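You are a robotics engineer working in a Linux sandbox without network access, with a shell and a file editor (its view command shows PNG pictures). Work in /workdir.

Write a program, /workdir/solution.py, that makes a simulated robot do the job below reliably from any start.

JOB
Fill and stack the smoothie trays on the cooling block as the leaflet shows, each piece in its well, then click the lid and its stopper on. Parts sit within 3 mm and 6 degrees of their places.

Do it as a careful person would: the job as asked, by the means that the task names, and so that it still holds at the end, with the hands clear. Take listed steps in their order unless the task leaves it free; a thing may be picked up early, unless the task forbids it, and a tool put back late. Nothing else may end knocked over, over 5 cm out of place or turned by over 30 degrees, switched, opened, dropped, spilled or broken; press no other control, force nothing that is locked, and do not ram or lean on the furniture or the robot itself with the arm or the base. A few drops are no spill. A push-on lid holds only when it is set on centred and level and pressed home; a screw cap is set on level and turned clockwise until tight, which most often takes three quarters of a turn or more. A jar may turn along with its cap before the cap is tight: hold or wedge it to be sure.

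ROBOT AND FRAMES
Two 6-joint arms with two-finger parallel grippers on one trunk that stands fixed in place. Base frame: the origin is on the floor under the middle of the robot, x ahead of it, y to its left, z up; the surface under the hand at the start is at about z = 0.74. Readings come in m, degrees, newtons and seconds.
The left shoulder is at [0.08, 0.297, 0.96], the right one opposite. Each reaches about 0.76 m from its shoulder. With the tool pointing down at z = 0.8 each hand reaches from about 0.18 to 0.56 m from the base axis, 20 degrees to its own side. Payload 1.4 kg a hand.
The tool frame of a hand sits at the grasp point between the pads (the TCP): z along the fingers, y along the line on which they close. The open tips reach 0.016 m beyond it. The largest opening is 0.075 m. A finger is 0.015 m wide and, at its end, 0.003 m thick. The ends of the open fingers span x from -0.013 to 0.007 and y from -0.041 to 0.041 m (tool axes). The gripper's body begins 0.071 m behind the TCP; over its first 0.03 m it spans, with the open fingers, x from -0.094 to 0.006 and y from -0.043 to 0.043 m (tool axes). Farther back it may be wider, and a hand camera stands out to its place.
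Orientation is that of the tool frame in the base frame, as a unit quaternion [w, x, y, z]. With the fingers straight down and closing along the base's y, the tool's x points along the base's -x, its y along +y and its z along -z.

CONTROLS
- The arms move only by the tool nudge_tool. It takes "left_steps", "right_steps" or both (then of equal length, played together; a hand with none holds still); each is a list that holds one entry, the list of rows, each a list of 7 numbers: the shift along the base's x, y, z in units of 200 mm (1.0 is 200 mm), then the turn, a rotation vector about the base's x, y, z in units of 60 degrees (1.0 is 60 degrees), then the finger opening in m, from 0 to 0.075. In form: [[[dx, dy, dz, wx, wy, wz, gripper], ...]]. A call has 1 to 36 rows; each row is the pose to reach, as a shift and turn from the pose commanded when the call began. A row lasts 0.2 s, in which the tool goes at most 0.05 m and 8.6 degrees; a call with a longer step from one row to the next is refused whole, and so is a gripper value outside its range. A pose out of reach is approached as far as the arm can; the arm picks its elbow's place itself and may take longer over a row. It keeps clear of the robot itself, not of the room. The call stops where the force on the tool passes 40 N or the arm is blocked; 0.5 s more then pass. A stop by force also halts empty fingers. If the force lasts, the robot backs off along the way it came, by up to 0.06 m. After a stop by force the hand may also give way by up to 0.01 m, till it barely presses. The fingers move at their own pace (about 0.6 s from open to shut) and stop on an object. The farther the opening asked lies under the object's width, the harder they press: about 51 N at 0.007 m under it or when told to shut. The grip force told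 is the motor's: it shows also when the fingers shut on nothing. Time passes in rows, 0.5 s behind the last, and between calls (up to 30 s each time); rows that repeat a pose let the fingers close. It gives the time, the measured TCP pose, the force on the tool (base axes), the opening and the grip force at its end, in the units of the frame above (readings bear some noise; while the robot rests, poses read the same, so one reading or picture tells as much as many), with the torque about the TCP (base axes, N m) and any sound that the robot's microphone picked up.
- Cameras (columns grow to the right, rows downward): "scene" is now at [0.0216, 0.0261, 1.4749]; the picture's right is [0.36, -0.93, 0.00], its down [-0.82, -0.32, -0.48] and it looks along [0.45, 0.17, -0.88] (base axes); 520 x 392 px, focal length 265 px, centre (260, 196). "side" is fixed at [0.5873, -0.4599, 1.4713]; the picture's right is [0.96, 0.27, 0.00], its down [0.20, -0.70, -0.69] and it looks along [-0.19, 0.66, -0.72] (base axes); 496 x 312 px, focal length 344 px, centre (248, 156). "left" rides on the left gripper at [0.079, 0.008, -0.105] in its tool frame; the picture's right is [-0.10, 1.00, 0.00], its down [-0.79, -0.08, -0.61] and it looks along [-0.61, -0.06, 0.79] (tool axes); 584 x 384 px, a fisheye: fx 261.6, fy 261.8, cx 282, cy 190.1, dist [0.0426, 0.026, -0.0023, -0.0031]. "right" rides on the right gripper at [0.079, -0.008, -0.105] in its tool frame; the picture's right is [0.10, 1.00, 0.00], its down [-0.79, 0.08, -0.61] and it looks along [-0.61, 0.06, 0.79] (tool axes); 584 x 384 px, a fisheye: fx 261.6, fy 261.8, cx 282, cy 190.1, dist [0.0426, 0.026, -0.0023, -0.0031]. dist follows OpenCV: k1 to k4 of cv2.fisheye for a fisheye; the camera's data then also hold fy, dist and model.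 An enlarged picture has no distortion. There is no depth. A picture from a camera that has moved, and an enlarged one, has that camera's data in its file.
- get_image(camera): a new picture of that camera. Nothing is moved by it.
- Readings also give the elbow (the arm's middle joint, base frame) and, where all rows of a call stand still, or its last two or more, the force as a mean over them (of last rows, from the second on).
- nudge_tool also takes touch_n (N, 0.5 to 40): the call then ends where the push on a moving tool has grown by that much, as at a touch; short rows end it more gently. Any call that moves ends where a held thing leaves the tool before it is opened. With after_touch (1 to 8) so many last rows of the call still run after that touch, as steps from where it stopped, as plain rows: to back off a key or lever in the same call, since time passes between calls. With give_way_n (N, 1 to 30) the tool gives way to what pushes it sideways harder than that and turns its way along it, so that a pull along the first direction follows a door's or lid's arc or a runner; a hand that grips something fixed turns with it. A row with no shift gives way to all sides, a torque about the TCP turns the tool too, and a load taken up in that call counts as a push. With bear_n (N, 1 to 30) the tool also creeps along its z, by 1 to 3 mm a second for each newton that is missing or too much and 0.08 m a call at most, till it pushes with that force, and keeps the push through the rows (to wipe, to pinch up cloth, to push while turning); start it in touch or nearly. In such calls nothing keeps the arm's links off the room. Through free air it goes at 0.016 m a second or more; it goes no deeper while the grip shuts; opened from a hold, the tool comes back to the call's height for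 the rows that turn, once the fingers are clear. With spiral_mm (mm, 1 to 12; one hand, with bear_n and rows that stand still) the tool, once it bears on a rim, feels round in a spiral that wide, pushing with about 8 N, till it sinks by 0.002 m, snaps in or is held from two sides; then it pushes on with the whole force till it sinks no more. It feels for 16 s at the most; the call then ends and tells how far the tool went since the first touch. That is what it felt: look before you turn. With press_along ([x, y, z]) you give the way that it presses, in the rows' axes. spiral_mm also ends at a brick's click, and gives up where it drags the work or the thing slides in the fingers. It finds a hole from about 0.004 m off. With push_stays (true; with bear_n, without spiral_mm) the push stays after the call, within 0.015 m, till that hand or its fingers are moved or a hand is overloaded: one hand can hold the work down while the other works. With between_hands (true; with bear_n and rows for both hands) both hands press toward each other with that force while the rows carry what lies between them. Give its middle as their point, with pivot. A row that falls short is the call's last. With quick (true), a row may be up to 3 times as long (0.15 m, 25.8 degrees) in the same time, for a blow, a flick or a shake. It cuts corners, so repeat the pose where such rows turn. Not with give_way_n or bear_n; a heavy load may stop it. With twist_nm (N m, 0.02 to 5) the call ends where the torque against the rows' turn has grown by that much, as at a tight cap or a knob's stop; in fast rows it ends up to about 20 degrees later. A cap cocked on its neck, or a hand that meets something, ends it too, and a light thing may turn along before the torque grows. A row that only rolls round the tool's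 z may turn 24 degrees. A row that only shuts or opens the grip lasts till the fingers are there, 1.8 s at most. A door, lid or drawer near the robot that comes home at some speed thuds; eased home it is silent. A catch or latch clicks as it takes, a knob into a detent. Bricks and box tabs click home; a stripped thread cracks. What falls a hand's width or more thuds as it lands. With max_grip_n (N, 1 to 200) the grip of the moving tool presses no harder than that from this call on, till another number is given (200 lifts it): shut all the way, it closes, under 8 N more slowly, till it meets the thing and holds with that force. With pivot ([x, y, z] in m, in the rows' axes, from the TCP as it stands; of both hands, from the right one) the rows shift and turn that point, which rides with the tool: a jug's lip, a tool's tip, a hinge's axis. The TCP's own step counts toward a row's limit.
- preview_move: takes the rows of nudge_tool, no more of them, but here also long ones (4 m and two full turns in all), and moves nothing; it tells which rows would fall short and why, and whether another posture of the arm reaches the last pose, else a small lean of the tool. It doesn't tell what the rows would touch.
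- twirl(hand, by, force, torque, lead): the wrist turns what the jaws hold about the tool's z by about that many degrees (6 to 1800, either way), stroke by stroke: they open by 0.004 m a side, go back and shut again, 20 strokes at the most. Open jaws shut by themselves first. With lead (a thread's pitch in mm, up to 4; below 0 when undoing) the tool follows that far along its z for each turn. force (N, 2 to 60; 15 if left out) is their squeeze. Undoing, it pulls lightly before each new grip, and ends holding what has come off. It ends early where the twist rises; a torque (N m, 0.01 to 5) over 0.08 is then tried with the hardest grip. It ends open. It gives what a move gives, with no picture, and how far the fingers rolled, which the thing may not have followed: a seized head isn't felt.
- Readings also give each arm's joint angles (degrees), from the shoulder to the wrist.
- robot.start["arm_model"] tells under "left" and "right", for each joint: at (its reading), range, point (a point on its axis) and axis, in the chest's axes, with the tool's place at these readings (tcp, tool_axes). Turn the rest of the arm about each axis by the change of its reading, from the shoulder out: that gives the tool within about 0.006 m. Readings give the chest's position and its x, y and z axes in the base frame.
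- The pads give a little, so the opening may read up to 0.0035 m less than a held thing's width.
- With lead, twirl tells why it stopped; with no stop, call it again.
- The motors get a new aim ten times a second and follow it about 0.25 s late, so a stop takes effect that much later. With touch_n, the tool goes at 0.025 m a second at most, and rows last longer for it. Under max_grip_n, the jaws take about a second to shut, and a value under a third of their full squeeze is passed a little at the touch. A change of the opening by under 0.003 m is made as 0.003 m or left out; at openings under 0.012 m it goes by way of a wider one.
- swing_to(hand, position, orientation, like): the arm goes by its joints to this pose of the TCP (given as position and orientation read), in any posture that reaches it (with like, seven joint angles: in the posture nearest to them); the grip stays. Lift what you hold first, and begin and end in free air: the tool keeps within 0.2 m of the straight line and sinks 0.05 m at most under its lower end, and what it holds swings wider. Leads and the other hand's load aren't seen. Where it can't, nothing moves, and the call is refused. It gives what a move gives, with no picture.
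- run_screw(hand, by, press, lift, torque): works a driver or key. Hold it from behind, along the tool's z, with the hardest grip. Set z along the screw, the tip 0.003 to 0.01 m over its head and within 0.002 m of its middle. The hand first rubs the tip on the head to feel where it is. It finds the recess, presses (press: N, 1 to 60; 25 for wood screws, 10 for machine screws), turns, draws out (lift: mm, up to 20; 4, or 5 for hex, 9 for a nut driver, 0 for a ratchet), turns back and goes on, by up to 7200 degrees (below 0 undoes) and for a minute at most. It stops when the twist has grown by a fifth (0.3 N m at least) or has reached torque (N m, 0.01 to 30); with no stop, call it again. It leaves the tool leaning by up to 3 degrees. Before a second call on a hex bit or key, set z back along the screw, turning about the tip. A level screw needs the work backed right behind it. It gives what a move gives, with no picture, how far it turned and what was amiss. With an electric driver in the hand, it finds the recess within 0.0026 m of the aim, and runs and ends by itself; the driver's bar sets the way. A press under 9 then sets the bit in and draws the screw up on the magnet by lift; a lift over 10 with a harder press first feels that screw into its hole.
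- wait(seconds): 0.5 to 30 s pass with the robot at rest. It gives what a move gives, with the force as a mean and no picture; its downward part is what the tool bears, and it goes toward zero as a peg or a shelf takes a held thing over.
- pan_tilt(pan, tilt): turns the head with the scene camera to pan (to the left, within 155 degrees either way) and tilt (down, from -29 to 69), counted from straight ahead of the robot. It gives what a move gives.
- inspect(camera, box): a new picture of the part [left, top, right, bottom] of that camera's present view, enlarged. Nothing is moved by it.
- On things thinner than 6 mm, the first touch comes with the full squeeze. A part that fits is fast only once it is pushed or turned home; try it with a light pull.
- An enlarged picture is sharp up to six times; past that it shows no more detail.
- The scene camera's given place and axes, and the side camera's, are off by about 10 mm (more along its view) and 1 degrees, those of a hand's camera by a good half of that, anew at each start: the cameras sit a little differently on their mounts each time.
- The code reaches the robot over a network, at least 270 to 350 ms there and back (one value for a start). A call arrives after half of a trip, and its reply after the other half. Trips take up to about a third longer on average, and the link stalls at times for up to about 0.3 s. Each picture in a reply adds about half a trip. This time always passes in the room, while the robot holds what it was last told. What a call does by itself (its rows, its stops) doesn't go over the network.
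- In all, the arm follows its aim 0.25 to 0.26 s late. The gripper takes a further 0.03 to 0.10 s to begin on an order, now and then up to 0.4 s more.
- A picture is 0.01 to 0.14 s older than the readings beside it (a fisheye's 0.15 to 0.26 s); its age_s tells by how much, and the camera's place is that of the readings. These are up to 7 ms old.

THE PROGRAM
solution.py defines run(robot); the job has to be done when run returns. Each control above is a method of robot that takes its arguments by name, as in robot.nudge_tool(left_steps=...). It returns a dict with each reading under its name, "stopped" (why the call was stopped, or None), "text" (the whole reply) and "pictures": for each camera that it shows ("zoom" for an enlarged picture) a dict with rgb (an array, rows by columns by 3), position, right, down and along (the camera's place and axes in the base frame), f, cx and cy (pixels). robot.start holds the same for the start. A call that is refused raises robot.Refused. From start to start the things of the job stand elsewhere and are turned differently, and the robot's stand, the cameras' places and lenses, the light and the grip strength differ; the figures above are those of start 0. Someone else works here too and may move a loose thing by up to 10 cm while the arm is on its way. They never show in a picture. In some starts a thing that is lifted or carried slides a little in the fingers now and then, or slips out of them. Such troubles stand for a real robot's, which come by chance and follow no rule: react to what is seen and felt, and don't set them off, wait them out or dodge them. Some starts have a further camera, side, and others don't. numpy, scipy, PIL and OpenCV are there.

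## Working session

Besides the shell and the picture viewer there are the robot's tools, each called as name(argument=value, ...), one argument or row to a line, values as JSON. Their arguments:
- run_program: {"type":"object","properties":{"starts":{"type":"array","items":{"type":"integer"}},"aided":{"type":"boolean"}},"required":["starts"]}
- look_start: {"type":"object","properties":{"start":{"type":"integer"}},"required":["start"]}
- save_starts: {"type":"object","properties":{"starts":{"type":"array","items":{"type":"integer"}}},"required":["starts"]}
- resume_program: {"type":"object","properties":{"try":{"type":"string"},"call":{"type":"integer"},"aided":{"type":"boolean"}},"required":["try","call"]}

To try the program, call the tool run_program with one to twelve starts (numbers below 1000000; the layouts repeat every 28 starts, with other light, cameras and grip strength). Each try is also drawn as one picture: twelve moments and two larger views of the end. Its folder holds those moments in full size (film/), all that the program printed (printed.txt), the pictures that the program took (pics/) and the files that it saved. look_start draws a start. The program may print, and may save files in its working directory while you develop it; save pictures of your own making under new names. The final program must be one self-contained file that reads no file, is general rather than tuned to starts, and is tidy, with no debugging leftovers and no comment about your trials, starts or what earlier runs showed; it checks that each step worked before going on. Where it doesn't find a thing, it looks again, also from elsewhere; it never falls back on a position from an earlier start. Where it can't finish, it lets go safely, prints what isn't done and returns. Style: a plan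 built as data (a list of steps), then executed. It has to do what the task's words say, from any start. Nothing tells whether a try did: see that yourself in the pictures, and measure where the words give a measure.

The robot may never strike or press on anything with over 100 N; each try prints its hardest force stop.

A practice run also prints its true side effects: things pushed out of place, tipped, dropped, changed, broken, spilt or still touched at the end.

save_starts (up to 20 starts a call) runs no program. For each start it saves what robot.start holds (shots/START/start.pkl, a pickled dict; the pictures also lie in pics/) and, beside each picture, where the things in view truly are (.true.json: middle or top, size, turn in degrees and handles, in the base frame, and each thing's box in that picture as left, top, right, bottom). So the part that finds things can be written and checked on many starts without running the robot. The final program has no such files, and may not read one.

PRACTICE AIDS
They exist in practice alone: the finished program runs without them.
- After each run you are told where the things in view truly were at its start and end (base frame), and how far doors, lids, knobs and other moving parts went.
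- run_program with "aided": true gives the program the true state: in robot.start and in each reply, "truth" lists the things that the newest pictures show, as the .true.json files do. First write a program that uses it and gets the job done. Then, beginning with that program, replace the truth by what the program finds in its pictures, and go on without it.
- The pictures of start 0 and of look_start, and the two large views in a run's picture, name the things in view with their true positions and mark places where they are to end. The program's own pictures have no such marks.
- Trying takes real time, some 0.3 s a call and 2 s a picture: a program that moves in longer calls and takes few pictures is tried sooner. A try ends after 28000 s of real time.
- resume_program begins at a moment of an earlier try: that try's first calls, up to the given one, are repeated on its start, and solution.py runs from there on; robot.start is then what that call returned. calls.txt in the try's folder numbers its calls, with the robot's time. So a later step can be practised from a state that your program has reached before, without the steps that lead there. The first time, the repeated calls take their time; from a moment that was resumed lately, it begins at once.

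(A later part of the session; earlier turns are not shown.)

```bash
cd /workdir; cat src/f_room.py src/y_steps.py
```

```text
# ---------------------------------------------------------------- finding things

SURE, LIKELY = 0.42, 0.35
IN_A_WELL = freedom(0.004, 0.3, 10, 0.0003)


@dataclass(eq=False)
class Thing:
    """support: how well the pictures bear its pose out; 0 where the pose is only reckoned."""
    kind: str
    pose: np.ndarray
    support: float = 0.0

    @property
    def place(self):
        return self.pose[:3, 3]


def small_things(view, kinds, z, table_edge, expected=False):
    """The patches in a view that have the colour and about the outline of a small part with its middle at height z.

    A part that is expected there may be half hidden. Else the stopper has to stand alone, unlike a patch in a cloth's pattern.
    """
    height, width = view.hidden.shape
    pixels = np.stack(np.meshgrid(np.arange(width), np.arange(height)), -1)
    points, usable = view.on_plane(pixels, z), ~view.hidden & (view.on_plane(pixels, TABLE_Z)[..., 0] > table_edge)
    scale = view.scale(points[height // 2, width // 2])
    tone = chroma(cv2.GaussianBlur(view.rgb, (0, 0), min(0.0013 * scale, 2.5))) - view.cast
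    rival = np.min([colour_distance(tone, colour) for colour in ("grey", "wood")], 0).clip(0, 1.7)
    found = []
    for kind in kinds:
        shape, clearing = SHAPES[kind], 0.022 if kind == "stopper" and not expected else 0.008
        like = (colour_distance(tone, shape.colour) < rival) & usable
        density = cv2.GaussianBlur(like.astype(np.float32), (0, 0), 0.007 * scale)
        peaks = (density == ndimage.maximum_filter(density, int(0.025 * scale) | 1)) & (density > 0.4) & (density < 0.99)
        patch = points[like]
        for centre in points[peaks]:
            for _ in range(3):
                near = patch[norm(patch - centre, axis=1) < 1.2 * shape.radius + 0.003]
                centre = near.mean(0) if len(near) else centre
            if len(near) < 10 or view.shows(view.project(around(centre, 0.012))).mean() < (0.55 if expected else 1):
                continue
            along = np.linalg.eigh(np.cov(near[:, :2].T))[1][:, 1]
            pose = level(centre - Z * np.vstack(shape.solids)[:, 2].mean(), np.arctan2(along[1], along[0]))
            covered = view.cover(shape.solids, pose)
            nearby = (norm(patch - centre, axis=1) < shape.radius + clearing).sum()
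            overlap = (covered & like).sum() / (nearby + (covered & ~like).sum() - 0.5 * expected * (covered & view.hidden).sum())
            if overlap > 0.25:
                found.append(Thing(kind, pose, overlap))
    return found


def distinct(things):
    kept = []
    for thing in sorted(things, key=support_of, reverse=True):
        if all(norm(thing.place - other.place) > 0.019 for other in kept):
            kept.append(thing)
    return kept


def drop_of(kind, poses):
    """How far a part's lowest point lies under its origin."""
    return -(poses[..., 2, :3] @ np.vstack(BODIES[kind]).T).min(-1)


def well_seat(tray_pose, well, kind):
    return tray_pose @ frame((*WELLS[well], WELL_FLOOR_Z + drop_of(kind, np.eye(4))))


def around(place, radius):
    return circle(radius, 0, count=12)[0] + place


def resting_pose(views, thing, floors):
    """Fit a small part, lying flat on one of the floors if the pictures allow that, else toppled or leaning."""
    kind, shape = thing.kind, SHAPES[thing.kind]

    def best(places, turns, floors, loose, reach):
        starts = [frame(views[0].on_plane(views[0].project(place), floor + drop_of(kind, axes)), axes[:3, :3])
                  for place, axes, floor in product(places, turns, floors)]
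        return max((fit(views, shape, start, loose, reach, slack=0.003) for start in starts), key=support_of)

    upright = turn(Z, yaw_of(thing.pose))
    flat = best([thing.place], [upright], floors, freedom(0.01, 0.3, 20, 0.002 if kind == "stopper" else 0.0007), 0.008)
    if flat.support > (0.66 if len(floors) == 1 else 0.72):
        return flat
    places = [thing.place, flat.pose[:3, 3]]
    sides = [upright @ turn(Z, yaw * DEG) @ turn(X, tilt * DEG)
             for yaw, tilt in product(range(0, 360, 24 if kind in ROUND else 180), TOPPLED_REST[kind])]
    toppled = best(places, sides, [np.mean(floors)], freedom(0.005, 3, 15, 0.001 + np.std(floors)), 0.006)
    slopes = upright @ frame(axes=rotation([0 * X, *around(0, 25 * DEG)[::3]]))
    leaning = best(places[1:], [*slopes, thing.pose, toppled.pose], [min(floors) + 0.002], freedom(0.005, 12, 20, 0.003), 0.005)
    doubts = [(flat, 0), (toppled, 0.045), (leaning, 0.16 if len(floors) == 1 else 0.07)]
    return max(doubts, key=lambda entry: entry[0].support - entry[1])[0]


def holder_in(view, board):
    """The stopper's wooden ring, told from the wooden board by its dark hole."""
    cell = 0.001
    rgb, points = from_above(view, board[:3, 3], 0.17, BOARD_Z + 0.008, cell)
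    radii = norm(np.mgrid[-13:14, -13:14], axis=0)
    ring = ((radii > 6.5) & (radii < 10.8)).astype(np.float32)
    match = np.pad(cv2.matchTemplate(rgb.mean(-1), ring, cv2.TM_CCOEFF_NORMED), 13)
    match *= cv2.blur(view.likeness(rgb, "wood"), (15, 15)) > 0.5
    best = np.unravel_index(match.argmax(), match.shape)
    return [Thing("holder", level(points[best] - 0.004 * Z), match[best])] if match[best] > 0.45 else []


def corner_heights(pose):
    return transform(pose, box((*-RIM_HALF, 0), (*RIM_HALF, 0)))[..., 2]


def nested(thing, base):
    """Whether a tray lies level in the rim of the part below it."""
    offset = inv(base.pose @ frame(RISE[thing.kind] * Z)) @ thing.pose
    return np.abs(corner_heights(offset)).max() < 0.0025 and norm(offset[:2, 3]) < 0.12


class Room:
    """What stands where on the table, as the head camera sees it."""

    def __init__(self, robot):
        self.robot, self.camera = robot, Camera(robot, "scene")
        self.things, self.stacked = [], ["block"]
        self.board, self.overview, self.stack_view = None, None, None
        self.misalignment, self.relays, self.phantoms = np.eye(4), [], []
        self.turn_head(*HEAD_POSES[0])

    def turn_head(self, pan, tilt):
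        self.robot.pan_tilt(pan=pan, tilt=tilt)
        self.head = camera_pose(self.robot.get_image(camera="scene")["pictures"]["scene"])

    @property
    def eye(self):
        return self.head @ self.misalignment

    def look(self, points):
        return self.camera.look(self.eye, points)

    def without_leaflet(self, view):
        """Blank out the leaflet in a view, since its pictures look like the parts."""
        view.hidden = view.cover(LEAFLET[3:], frame(self.board[:3, 3]))
        return view

    def all(self, *kinds):
        return [thing for thing in self.things if thing.kind in kinds]

    def the(self, kind):
        if not self.all(kind):
            raise Setback(f"the {kind} is not in sight")
        return self.all(kind)[0]

    @property
    def top(self):
        return self.the(self.stacked[-1])

    def level_camera(self):
        """Correct the camera's height and tilt so that the rims lie level at their known heights."""
        rims = self.all("block", *TRAYS)
        corners = transform(np.array([rim.pose for rim in rims]), box((*-RIM_HALF, 0), (*RIM_HALF, 0)))
        heights = np.array([[USUAL_TOP[rim.kind]] for rim in rims])

        def correction(values):
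            return moved(self.eye, values[0] * Z, (*values[1:], 0)) @ inv(self.eye)

        def errors(values):
            return (transform(correction(values), corners)[..., 2] - heights).ravel() / 0.0005

        values = np.zeros(3)
        for loss in ("soft_l1", "cauchy"):
            values = least_squares(errors, values, loss=loss, x_scale=0.01).x
        self.misalignment = inv(self.head) @ correction(values) @ self.eye
        self.things = []

    def flat_guesses(self, kind, view):
        """Rough poses for the block, a tray or the lid, the likeliest first."""
        shape, stack_z = SHAPES[kind], USUAL_TOP["block"] + sum(RISE[part] for part in {kind, *self.stacked})
        guesses = [thing.pose for thing in self.all(kind)]
        if kind == "lid":
            guesses += [pose for top in self.all(self.stacked[-1]) for pose in lid_guesses(view, top.place, 0.22, stack_z)]
            guesses += [] if kind in self.stacked else lid_guesses(view, (0.45, 0.1), 0.5, USUAL_TOP[kind])
        else:
            depth = BLOCK_HEIGHT if kind == "block" else TRAY_HEIGHT
            for z in {stack_z} if kind in self.stacked else {stack_z, USUAL_TOP[kind]}:
                guesses += [match_box(view, pixels, z, depth)[0] for pixels in blobs(view.mask(shape.colour))[:2]]

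        def merit(found):
            return found.support * view.shows(view.project(samples(view, shape, found.pose)[0])).mean()

        rough = [fit([view], shape, guess, freedom(0.01, 1.5, 5, 0.006), 0.012) for guess in guesses]
        return [found.pose for found in sorted(rough, key=merit, reverse=True) if merit(found) > 0.1]

    def find_flat(self, kind, view):
        """Find the block, a tray or the lid in a view, and refine it in a closer one unless it stands as before."""
        shape, known = SHAPES[kind], self.all(kind)
        if known and known[0].support:
            again = fit([view], shape, known[0].pose, freedom(0.003, 0.1, 2, 0.0003), 0.004)
            shift, spin = difference(again.pose, known[0].pose)
            if again.support > 0.3 and norm(shift) + shape.radius * norm(spin) < 0.0015:
                return known
        for guess in self.flat_guesses(kind, view)[:2]:
            close = self.without_leaflet(self.look(around(guess[:3, 3], 0.125)))
            found = fit([close], shape, guess, freedom(0.01, 3, 3, 0.015), 0.008)
            for spin in around(0, 14 * DEG)[::3] @ guess[:3, :3].T:
                if found.support < 0.55:
                    leaning = fit([close], shape, moved(guess, spin=spin), freedom(0.02, 10, 8), 0.02)
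                    found = max(found, leaning, key=support_of)
            if found.support > 0.4:
                half_turn = any(found.pose[:3, 0] @ thing.pose[:3, 0] < 0 for thing in known)
                return [Thing(kind, found.pose @ turn(Z, np.pi * half_turn), found.support)]
        return []

    def find_board(self):
        """Find the board that holds the pieces."""
        rgb, points = from_above(self.overview, (0.5, 0.0), 0.45, BOARD_Z, 0.003)
        wood = ndimage.binary_closing(self.overview.likeness(rgb, "wood") > 0.5)
        patches = [patch for patch in blobs(wood) if len(patch) > 2000]
        if patches:
            patch = min(patches, key=lambda patch: patch[:, 1].mean())
            centre, sides, degrees = cv2.minAreaRect(points[patch[:, 1], patch[:, 0], :2].astype(np.float32))
            if self.board is None or norm(np.sort(sides)[::-1] - 2 * BOARD_HALF) < 0.012:
                self.board = level((*centre, BOARD_Z), (degrees + 90 * (sides[0] < sides[1])) * DEG)
        if self.board is None:
            raise Setback("the board with the pieces is not in sight")

    @property
    def table_edge(self):
        return self.board[0, 3] - BOARD_HALF[0] - BOARD_TO_TABLE_EDGE

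    def floors(self, place):
        """The heights of the surfaces that a small part at this place may rest on."""
        heights = [TABLE_Z]
        slabs = [(self.board, BOARD_HALF, 0)] + [(thing.pose, RIM_HALF, FLOOR_Z[thing.kind]) for thing in self.all(*FLOOR_Z)]
        slabs += [(lid.pose, -0.015, KNOB_HEIGHT - 0.003) for lid in self.all("lid")]
        for pose, half, floor in slabs:
            local = transform(inv(pose), place)[:2]
            inside = (half - np.abs(local)).min()
            if inside > -0.035:
                heights = heights * int(inside < 0.015) + [transform(pose, (*local, floor))[2]]
        return [height for height in heights if abs(height + 0.01 - place[2]) < 0.035] or heights

    def top_up(self, pose):
        """Of a piece's two look-alike poses the one whose top faces up or, if it is toppled, the way that it fell."""
        fall = self.board[:3, :2] @ (transform(inv(self.board), pose[:3, 3])[:2] / BOARD_HALF) ** 5
        for place, way in self.relays:
            fall = way if norm(place - pose[:3, 3]) < 0.03 else fall
        return pose @ turn(X, np.pi * (pose[:3, 2] @ (fall if tilt_of(pose) > TOPPLED else Z) < 0))

    def find_small(self, view):
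        """The small parts in a view, other than those on the stack; less is made of one that a hand looked for in vain."""
        top, hidden = self.top, view.hidden
        view.hidden = (hidden | view.cover(LEAFLET, frame(self.board[:3, 3]))
                       | view.cover([box((*-RIM_HALF - 0.002, TABLE_Z - top.place[2]), (*RIM_HALF + 0.002, 0))], top.pose))
        found, view.hidden = small_things(view, SMALL, BOARD_Z + 0.008, self.table_edge), hidden
        for thing in found:
            height = np.mean(self.floors(thing.place)).clip(0, BOARD_Z + LID_HEIGHT) + drop_of(thing.kind, thing.pose)
            thing.pose[:3, 3] = view.on_plane(view.project(thing.place), height)
            in_vain = sum(kind == thing.kind and norm(place - thing.place) < 0.025 for kind, place in self.phantoms)
            thing.support -= max(thing.support - LIKELY, 0) * (1 - 0.35 ** in_vain)
        return found

    def spotted(self, view, thing):
        """Where a view shows a small part near its supposed place, if it does."""
        middle = thing.place[2] + np.vstack(SHAPES[thing.kind].solids)[:, 2].mean()
        found = small_things(view, [thing.kind], middle, self.table_edge, expected=True)
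        near = [other for other in found if norm(other.place - thing.place) < 0.021]
        return distinct(near)[0].place if near else None

    def find_on_stack(self, view):
        """The pose of the stack's top in a view, and the small parts on it: those in a well, and any that show beside them."""
        top, found = self.top, []
        pose = fit([view], SHAPES[top.kind], top.pose, freedom(0.003, 1, 2), 0.004).pose
        view.hidden = hidden = view.hidden | ~view.cover([box((*-RIM_HALF + WALL, 0), (*RIM_HALF - WALL, 0))], pose)
        for kind in PIECES if top.kind in TRAYS else ():
            like = view.mask(kind)
            for seat in [well_seat(pose, well, kind) for well in WELLS if well.startswith("long") != (kind in ROUND)]:
                covered = view.cover(BODIES[kind], seat)
                if (like & covered).sum() > 0.55 * covered.sum():
                    piece = fit([view], SHAPES[kind], seat, IN_A_WELL, 0.005)
                    found += [Thing(kind, piece.pose, 1.0)] if piece.support > 0.45 else []
        seated = view.cover([transform(thing.pose, 1.12 * BODIES[thing.kind][0]) for thing in found])
        view.hidden, kinds = hidden | seated, {"block": (), "lid": ("stopper",)}.get(top.kind, PIECES)
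        found += small_things(view, kinds, pose[2, 3] + FLOOR_Z[top.kind] + 0.009, self.table_edge, expected=True)
        view.hidden = hidden
        return pose, found

    def on_stack(self, thing):
        local = transform(inv(self.top.pose), thing.place)
        return (np.abs(local[:2]) < RIM_HALF).all() and local[2] > WELL_FLOOR_Z

    def sits(self, kind, seat, leeway=1.0):
        """Whether a piece of this kind lies flat in its seat on top of the stack; in doubt a closer look decides."""
        def fits(view):
            found = fit([view], SHAPES[kind], seat, IN_A_WELL, 0.005)
            shift, spin = np.divide(difference(found.pose, seat), leeway)
            return found.support > 0.38 / leeway and norm(shift) < 0.0021 and (kind in ROUND or abs(spin[2]) < 8 * DEG)

        there = any(norm(thing.place - seat[:3, 3]) < 0.012 for thing in self.all(kind))
        return there and (fits(self.stack_view) or fits(self.look(around(seat[:3, 3], 0.03))))

    def follow_stack(self):
        """Find the top of the stack again, and move along with it what is known to lie on it."""
        top = self.top
        for found in self.find_flat(top.kind, self.look(around(top.place, 0.25))):
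            motion = found.pose @ inv(top.pose)
            for thing in list(filter(self.on_stack, self.things)):
                thing.pose = motion @ thing.pose

    def survey_flats(self, clicked=()):
        """Find the trays, the lid and the top of the stack; the arms have to be out of the way."""
        view = self.overview = self.look(box((0.24, -0.4, TABLE_Z), (0.75, 0.84, BOARD_Z + TRAY_HEIGHT)))
        if self.board is None:
            tones = chroma(from_above(view, (0.55, 0.1), 0.3, TABLE_Z, 0.01)[0]).reshape(-1, 2)
            view.cast = self.camera.cast = commonest_tone(tones, view.cast)
        self.find_board()
        self.without_leaflet(view)
        flats = [thing for kind in RISE if kind not in self.stacked for thing in self.find_flat(kind, view)]
        top = self.all(self.stacked[-1])
        over = [thing for thing, base in product(flats, top) if norm(thing.place - base.place) < 0.1]
        if over and (nested(over[0], top[0]) if over[0].kind in TRAYS else over[0].kind in clicked):
            self.stacked.append(over[0].kind)
            self.things = flats
        else:
            self.things = flats + (top if over else self.find_flat(self.stacked[-1], view) or top)

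    def survey_small(self):
        """Find the pieces, the stopper and its holder: on the board, and wherever else one seems to lie."""
        found = [thing for thing in distinct(self.find_small(self.overview)) if thing.support > LIKELY]
        views = [self.look(box((-0.13, -0.2, 0), (0.13, 0.2, 0)) + self.board[:3, 3] + ahead * X) for ahead in (-0.09, 0.11)]
        holders = [holder for view in views for holder in holder_in(view, self.board)]
        for place in [thing.place for thing in found] + [place for place, _ in self.relays[-1:]]:
            if not any(view.shows(view.project(around(place, 0.02))).all() for view in views):
                views.append(self.look(around(place, 0.13)))
        for thing in found:
            thing.support *= 0.6
        self.stack_view = self.look(around(self.top.place - 0.01 * Z, 0.115))
        self.top.pose, on_stack = self.find_on_stack(self.stack_view)
        found += holders + [thing for view in views for thing in self.find_small(view)] + on_stack
        self.things += distinct([thing for thing in found if thing.support > LIKELY])

    def search(self, kind):
        """Look for a part all over the table, patch by patch and with the head turned other ways."""
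        best = []
        for pan, tilt in HEAD_POSES[::-1]:
            self.turn_head(pan, tilt)
            found = []
            for left, top in product((0, 150, 300), (30, 180)) if kind in SMALL else ():
                found += self.find_small(self.camera.enlarge(self.eye, (left, top, left + 220, top + 166)))
            if kind not in SMALL:
                found += self.find_flat(kind, self.without_leaflet(self.camera.enlarge(self.eye, (0, 0, 520, 392))))
            best = distinct([thing for thing in found if thing.kind == kind and thing.support > SURE])[:1] or best
        return best

# ---------------------------------------------------------------- the plan

# What the leaflet shows in each tray's wells, from the bottom tray up.
FILLINGS = {
    "yellow tray": {"long 1": "date", "long 2": "date", "middle": "banana", "round 1": "banana", "round 2": "banana"},
    "green tray": {"long 1": "nut", "long 2": "nut", "middle": "apricot", "round 1": "banana", "round 2": "banana"},
    "pink tray": {"long 1": "date", "long 2": "date", "middle": "banana", "round 1": "apricot", "round 2": "apricot"},
}


TRIES = 18


def make_plan():
    plan, below = [], "block"
    for tray, filling in FILLINGS.items():
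        plan += [Step("stack", tray, below, None)] + [Step("fill", piece, tray, well) for well, piece in filling.items()]
        below = tray
    return plan + [Step("close", "lid", below, None), Step("plug", "stopper", "lid", None)]


def describe(step):
    return f"{step.part} in the {step.onto} ({step.well})" if step.well else f"{step.part} on the {step.onto}"


def carry_out(worker, plan):
    """Work through the plan, looking before every try at what is done. Returns the steps that are left."""
    todo, tries = plan, Counter()
    while todo and tries[todo[0]] <= TRIES:
        try:
            worker.recover()
            if not worker.ready:
                worker.get_ready()
            worker.survey()
            if not worker.held:
                todo = [step for step in plan if not worker.is_done(step, step not in todo)]
            if todo and not tries[todo[0]]:
                worker.start_afresh()
            if todo and tries[todo[0]] < TRIES:
                worker.attempt(plan, todo)
        except (Setback, worker.robot.Refused) as setback:
            print(f"{describe(todo[0])}: {setback}")
        tries.update(todo[:1])
    return todo


def run(robot):
    worker = Worker(robot)
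    left = carry_out(worker, make_plan())
    worker.leave()
    print("Not done: " + "; ".join(map(describe, left)) if left else "All steps are done.")
```

```bash
cd /workdir; cat src/a_base.py src/b_parts.py
```

```text
"""Fill and stack the smoothie trays on the cooling block, then click the lid and its stopper on.

The head camera finds the parts by fitting their shapes to picture edges. Each arm is calibrated
against those parts with its hand camera, and every grasp and placement is aimed and checked by sight.
Poses are 4x4 matrices; lengths are in metres and angles in radians unless a name says otherwise.
"""
from collections import Counter, namedtuple
from contextlib import suppress
from dataclasses import dataclass, field
from itertools import product

import cv2
import numpy as np
from numpy.linalg import inv, norm
from scipy import ndimage
from scipy.optimize import least_squares
from scipy.spatial.transform import Rotation

DEG = np.pi / 180
X, Y, Z = np.eye(3)


class Setback(Exception):
    """A step did not work out; it may be tried again after a fresh look."""


# ---------------------------------------------------------------- geometry

def rotation(vectors):
    vectors = np.array(vectors, float)
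    return Rotation.from_rotvec(vectors.reshape(-1, 3)).as_matrix().reshape(*vectors.shape, 3)


def rotvec(matrix):
    return Rotation.from_matrix(matrix[..., :3, :3]).as_rotvec()


def frame(position=(0, 0, 0), axes=np.eye(3)):
    pose = np.zeros((*np.broadcast_shapes(np.shape(position)[:-1], np.shape(axes)[:-2]), 4, 4))
    pose[..., :3, :3], pose[..., :3, 3], pose[..., 3, 3] = axes, position, 1
    return pose


def turn(axis, angle):
    return frame(axes=rotation(np.multiply.outer(angle, axis)))


def moved(pose, shift=(0, 0, 0), spin=(0, 0, 0)):
    """The pose shifted, and turned about its own origin, in the outer frame's axes."""
    return frame(pose[..., :3, 3] + shift, rotation(spin) @ pose[..., :3, :3])


def difference(target, pose):
    """The shift and spin that take pose to target."""
    return target[..., :3, 3] - pose[..., :3, 3], rotvec(target @ inv(pose))


def transform(pose, points):
    shift = pose[:3, 3] if pose.ndim == 2 else pose[..., None, :3, 3]
    return np.asarray(points) @ np.swapaxes(pose[..., :3, :3], -1, -2) + shift


def tilt_of(pose):
    return np.arccos(np.clip(np.abs(pose[..., 2, 2]), 0, 1))


def yaw_of(pose):
    return np.arctan2(pose[1, 0], pose[0, 0])


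def level(position, yaw=0.0):
    return frame(position, rotation(Z * yaw))


def unit(vectors):
    return vectors / np.maximum(norm(vectors, axis=-1, keepdims=True), 1e-12)


def circle(radius, z, centre=(0, 0), count=24):
    """Points and outward normals of a level circle."""
    angles = np.arange(count) * 2 * np.pi / count
    normals = np.c_[np.cos(angles), np.sin(angles), np.zeros(count)]
    return normals * radius + [*centre, z], normals


def rectangle(half, corner, z, centre=(0, 0), spacing=0.005):
    """Points and outward normals of the straight sides of a level rectangle with rounded corners."""
    points, normals = [], []
    for normal in (X, Y, -X, -Y):
        along = np.cross(Z, normal)
        length = np.abs(along[:2]) @ half - corner
        for step in np.linspace(-length, length, int(2 * length / spacing) + 1):
            points.append(normal * (np.abs(normal[:2]) @ half) + along * step + [*centre, z])
            normals.append(normal)
    return np.array(points), np.array(normals)


def lathe(profile, count=24):
    return np.vstack([circle(radius, z, count=count)[0] for radius, z in profile])


def box(low, high):
    return np.array(list(product(*zip(low, high))), float)


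def tiles(low, high, size=0.04):
    """A box cut into smaller ones, side by side."""
    xs, ys = (np.linspace(low[k], high[k], int((high[k] - low[k]) / size) + 2) for k in (0, 1))
    return [box((xs[i], ys[j], low[2]), (xs[i + 1], ys[j + 1], high[2]))
            for i, j in product(range(len(xs) - 1), range(len(ys) - 1))]

# ---------------------------------------------------------------- the parts

TABLE_Z = 0.74
BOARD_Z = TABLE_Z + 0.010
RIM_HALF = np.array([0.090, 0.0625])
WALL = 0.003
BLOCK_HEIGHT = 0.030
TRAY_HEIGHT = 0.036
TRAY_PITCH = 0.031
TRAY_SLACK = 0.0009
WELL_RIDGE_Z, WELL_FLOOR_Z = -0.0253, -0.0286
WELLS = {"middle": (0, 0), "round 1": (-0.052, 0.027), "round 2": (0.052, -0.027),
         "long 1": (0.050, 0.029), "long 2": (-0.050, -0.029)}
LID_HEIGHT = 0.007
KNOB_RADIUS, KNOB_HEIGHT, HOLE_RADIUS = 0.019, 0.014, 0.0062

# Each material lies along a streak in (log R/G, log G/B), counted from the table's colour: end, end, width.
COLOURS = {
    "grey": ((-0.01, 0.01), (0.08, -0.06), 0.05),
    "wood": ((0.16, 0.22), (0.29, 0.48), 0.035),
    "banana": ((0.08, 0.17), (0.14, 0.42), 0.04),
    "nut": ((0.27, 0.22), (0.42, 0.41), 0.04),
    "apricot": ((0.56, 0.48), (0.68, 1.08), 0.08),
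    "date": ((0.22, 0.0), (0.46, 0.12), 0.055),
    "pink": ((0.30, -0.13), (0.75, -0.24), 0.08),
    "yellow": ((0.22, 0.72), (0.33, 1.85), 0.08),
    "green": ((-0.20, 0.20), (-0.67, 0.66), 0.09),
    "blue": ((-0.20, -0.33), (-0.80, -0.62), 0.12),
}


@dataclass(eq=False)
class Shape:
    """A part's look: convex solids seen by their outline, and level edges that are bright on their inner side."""
    colour: str
    radius: float
    solids: list = field(default_factory=list)
    edges: list = field(default_factory=list)
    roughness: float = 0.00018


def inward(edge):
    return edge[0], -edge[1]


def rim_edges():
    return [rectangle(RIM_HALF, 0.008, 0), inward(rectangle(RIM_HALF - WALL, 0.006, 0))]


def well_edges():
    edges = []
    for name, centre in WELLS.items():
        if name.startswith("long"):
            edges += [rectangle((0.0240, 0.0140), 0.006, WELL_RIDGE_Z, centre, 0.007),
                      inward(rectangle((0.0218, 0.0118), 0.004, WELL_RIDGE_Z, centre, 0.007))]
        else:
            edges += [circle(0.0194, WELL_RIDGE_Z, centre, 16), inward(circle(0.0172, WELL_RIDGE_Z, centre, 16))]
    return edges


def mirrored(profile):
    return profile + [(radius, -z) for radius, z in profile if z]


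OBLONG = np.array([(x, size * side * y, size * z) for side in (1, -1)
                   for size, x in mirrored([(1, 0), (0.96, 0.006), (0.82, 0.0146), (0.39, 0.020)])
                   for y, z in mirrored([(0.010, 0.0005), (0.0072, 0.0055), (0.003, 0.008)])])
SHAPES = {
    "block": Shape("blue", 0.11, edges=rim_edges()),
    "yellow tray": Shape("yellow", 0.11, edges=rim_edges() + well_edges()),
    "green tray": Shape("green", 0.11, edges=rim_edges() + well_edges()),
    "pink tray": Shape("pink", 0.11, edges=rim_edges() + well_edges()),
    "lid": Shape("grey", 0.11, edges=[rectangle(RIM_HALF, 0.008, 0, spacing=0.003), circle(KNOB_RADIUS, KNOB_HEIGHT - 0.001),
                                      inward(circle(HOLE_RADIUS, KNOB_HEIGHT - 0.0008))]),
    "banana": Shape("banana", 0.018, [lathe(mirrored([(0.0149, 0.0077), (0.0132, 0.010)]))],
                    [circle(0.0148, 0.0077, count=40), circle(0.0132, 0.010, count=60)], 0.0004),
    "apricot": Shape("apricot", 0.017, [lathe(mirrored([(0.015, 0.001), (0.0143, 0.0038), (0.0108, 0.008)]))], [], 0.0003),
    "date": Shape("date", 0.021, [OBLONG * [1, 0.955, 1]], [], 0.0003),
    "nut": Shape("nut", 0.021, [OBLONG * 1.005], [], 0.0003),
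    "stopper": Shape("blue", 0.016, [lathe([(0.011, 0), (0.011, 0.00325), (0.00725, 0.0053)]),
                                     lathe([(0.00725, 0.003), (0.0069, 0.0153), (0.0061, 0.016)]),
                                     lathe([(0.0046, -0.0053), (0.0059, -0.0041), (0.0059, 0.001)])]),
}
KNOB_RINGS = [circle(radius, z, count=60) for radius, z in ((KNOB_RADIUS, -KNOB_HEIGHT), (KNOB_RADIUS, -0.0014), (0.0176, 0), (0.0073, 0))]
KNOB = Shape("grey", KNOB_RADIUS, edges=KNOB_RINGS + [inward(ring) for ring in KNOB_RINGS], roughness=0.00012)
TRAYS = ("yellow tray", "green tray", "pink tray")
PIECES = ("banana", "apricot", "date", "nut")
SMALL = (*PIECES, "stopper")
ROUND = ("banana", "apricot", "stopper")
TOPPLED = 48 * DEG
TOPPLED_REST = {"banana": [79], "apricot": [75], "date": [64], "nut": [64], "stopper": [40, 109]}


def tray_body(height, floor_z):
    (long, short), body = RIM_HALF, tiles((*-RIM_HALF, -height), (*RIM_HALF, floor_z))
    walls = tiles((-long, short - WALL, floor_z), (long, short, 0)) + tiles((long - WALL, -short, floor_z), (long, short, 0))
    return body + walls + [wall * [-1, -1, 1] for wall in walls]


# The room that each part takes up, as convex solids.
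BODIES = {
    **{kind: SHAPES[kind].solids for kind in PIECES},
    "stopper": SHAPES["stopper"].solids + [lathe([(0.005, -0.0063), (0.006, 0)])],
    **{kind: tray_body(TRAY_HEIGHT, WELL_FLOOR_Z) for kind in TRAYS},
    "block": tray_body(BLOCK_HEIGHT, -0.0055),
    "lid": tiles((*-RIM_HALF, -LID_HEIGHT), (*RIM_HALF, 0)) + [lathe([(KNOB_RADIUS, 0), (KNOB_RADIUS, KNOB_HEIGHT)])],
    "holder": [lathe([(0.011, -0.004), (0.011, 0.004)])],
}

# Cross-sections of a finger in the tool frame: z, least x, greatest x, inner and outer face beyond the pad.
FINGER = np.array([(0.016, -0.0054, 0.0060, 0.0, 0.00275), (-0.0118, -0.0298, 0.0065, 0.00016, 0.0074),
                   (-0.044, -0.058, 0.0070, 0.00036, 0.0204), (-0.058, -0.092, 0.0070, 0.0004, 0.027)])
TIPS = np.array([0, 0, 0.016])
WIDEST = 0.075
PALM = box((-0.094, -0.047, -0.087), (0.007, 0.047, -0.054))
HAND_CAMERA = lathe([(0.0, -0.092), (0.021, -0.098), (0.026, -0.115)], 8) + 0.079 * X


def finger_solids(gap, sections=FINGER):
    rings = [[(x, gap / 2 + y, z) for x in (low, high) for y in faces] for z, low, high, *faces in sections]
    return [np.vstack(pair) * [1, side, 1] for pair in zip(rings, rings[1:]) for side in (1, -1)]


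# ---------------------------------------------------------------- the surroundings

BOARD_HALF = np.array([0.164, 0.144])
BOARD_TO_TABLE_EDGE = 0.040
USUAL_TOP = {"block": TABLE_Z + BLOCK_HEIGHT, "lid": BOARD_Z + LID_HEIGHT, **dict.fromkeys(TRAYS, BOARD_Z + TRAY_HEIGHT)}
FLOOR_Z = {"block": -0.0055, **dict.fromkeys(TRAYS, WELL_FLOOR_Z), "lid": 0.0}
RISE = {"block": 0.0, **dict.fromkeys(TRAYS, TRAY_PITCH), "lid": 0.004}
FOOT = {**dict.fromkeys(TRAYS, 0.005), "lid": 0.003, "stopper": 0.0053}
HEAD_POSES = [(18, 58), (-25, 55), (50, 55)]

# The plate that carries the arms, and the leaflet that leans back behind the board (from the board's middle).
PLATE_EDGE, PLATE_TOP = 0.16, 0.87
PLATE = box((-0.2, -0.42, TABLE_Z), (PLATE_EDGE, 0.42, PLATE_TOP))
LEAFLET = [box((0.185 + 0.54 * z, 0.05, z), (0.2 + 0.54 * z, 0.49, z + 0.02)) for z in np.arange(0, 0.3, 0.02)]
```

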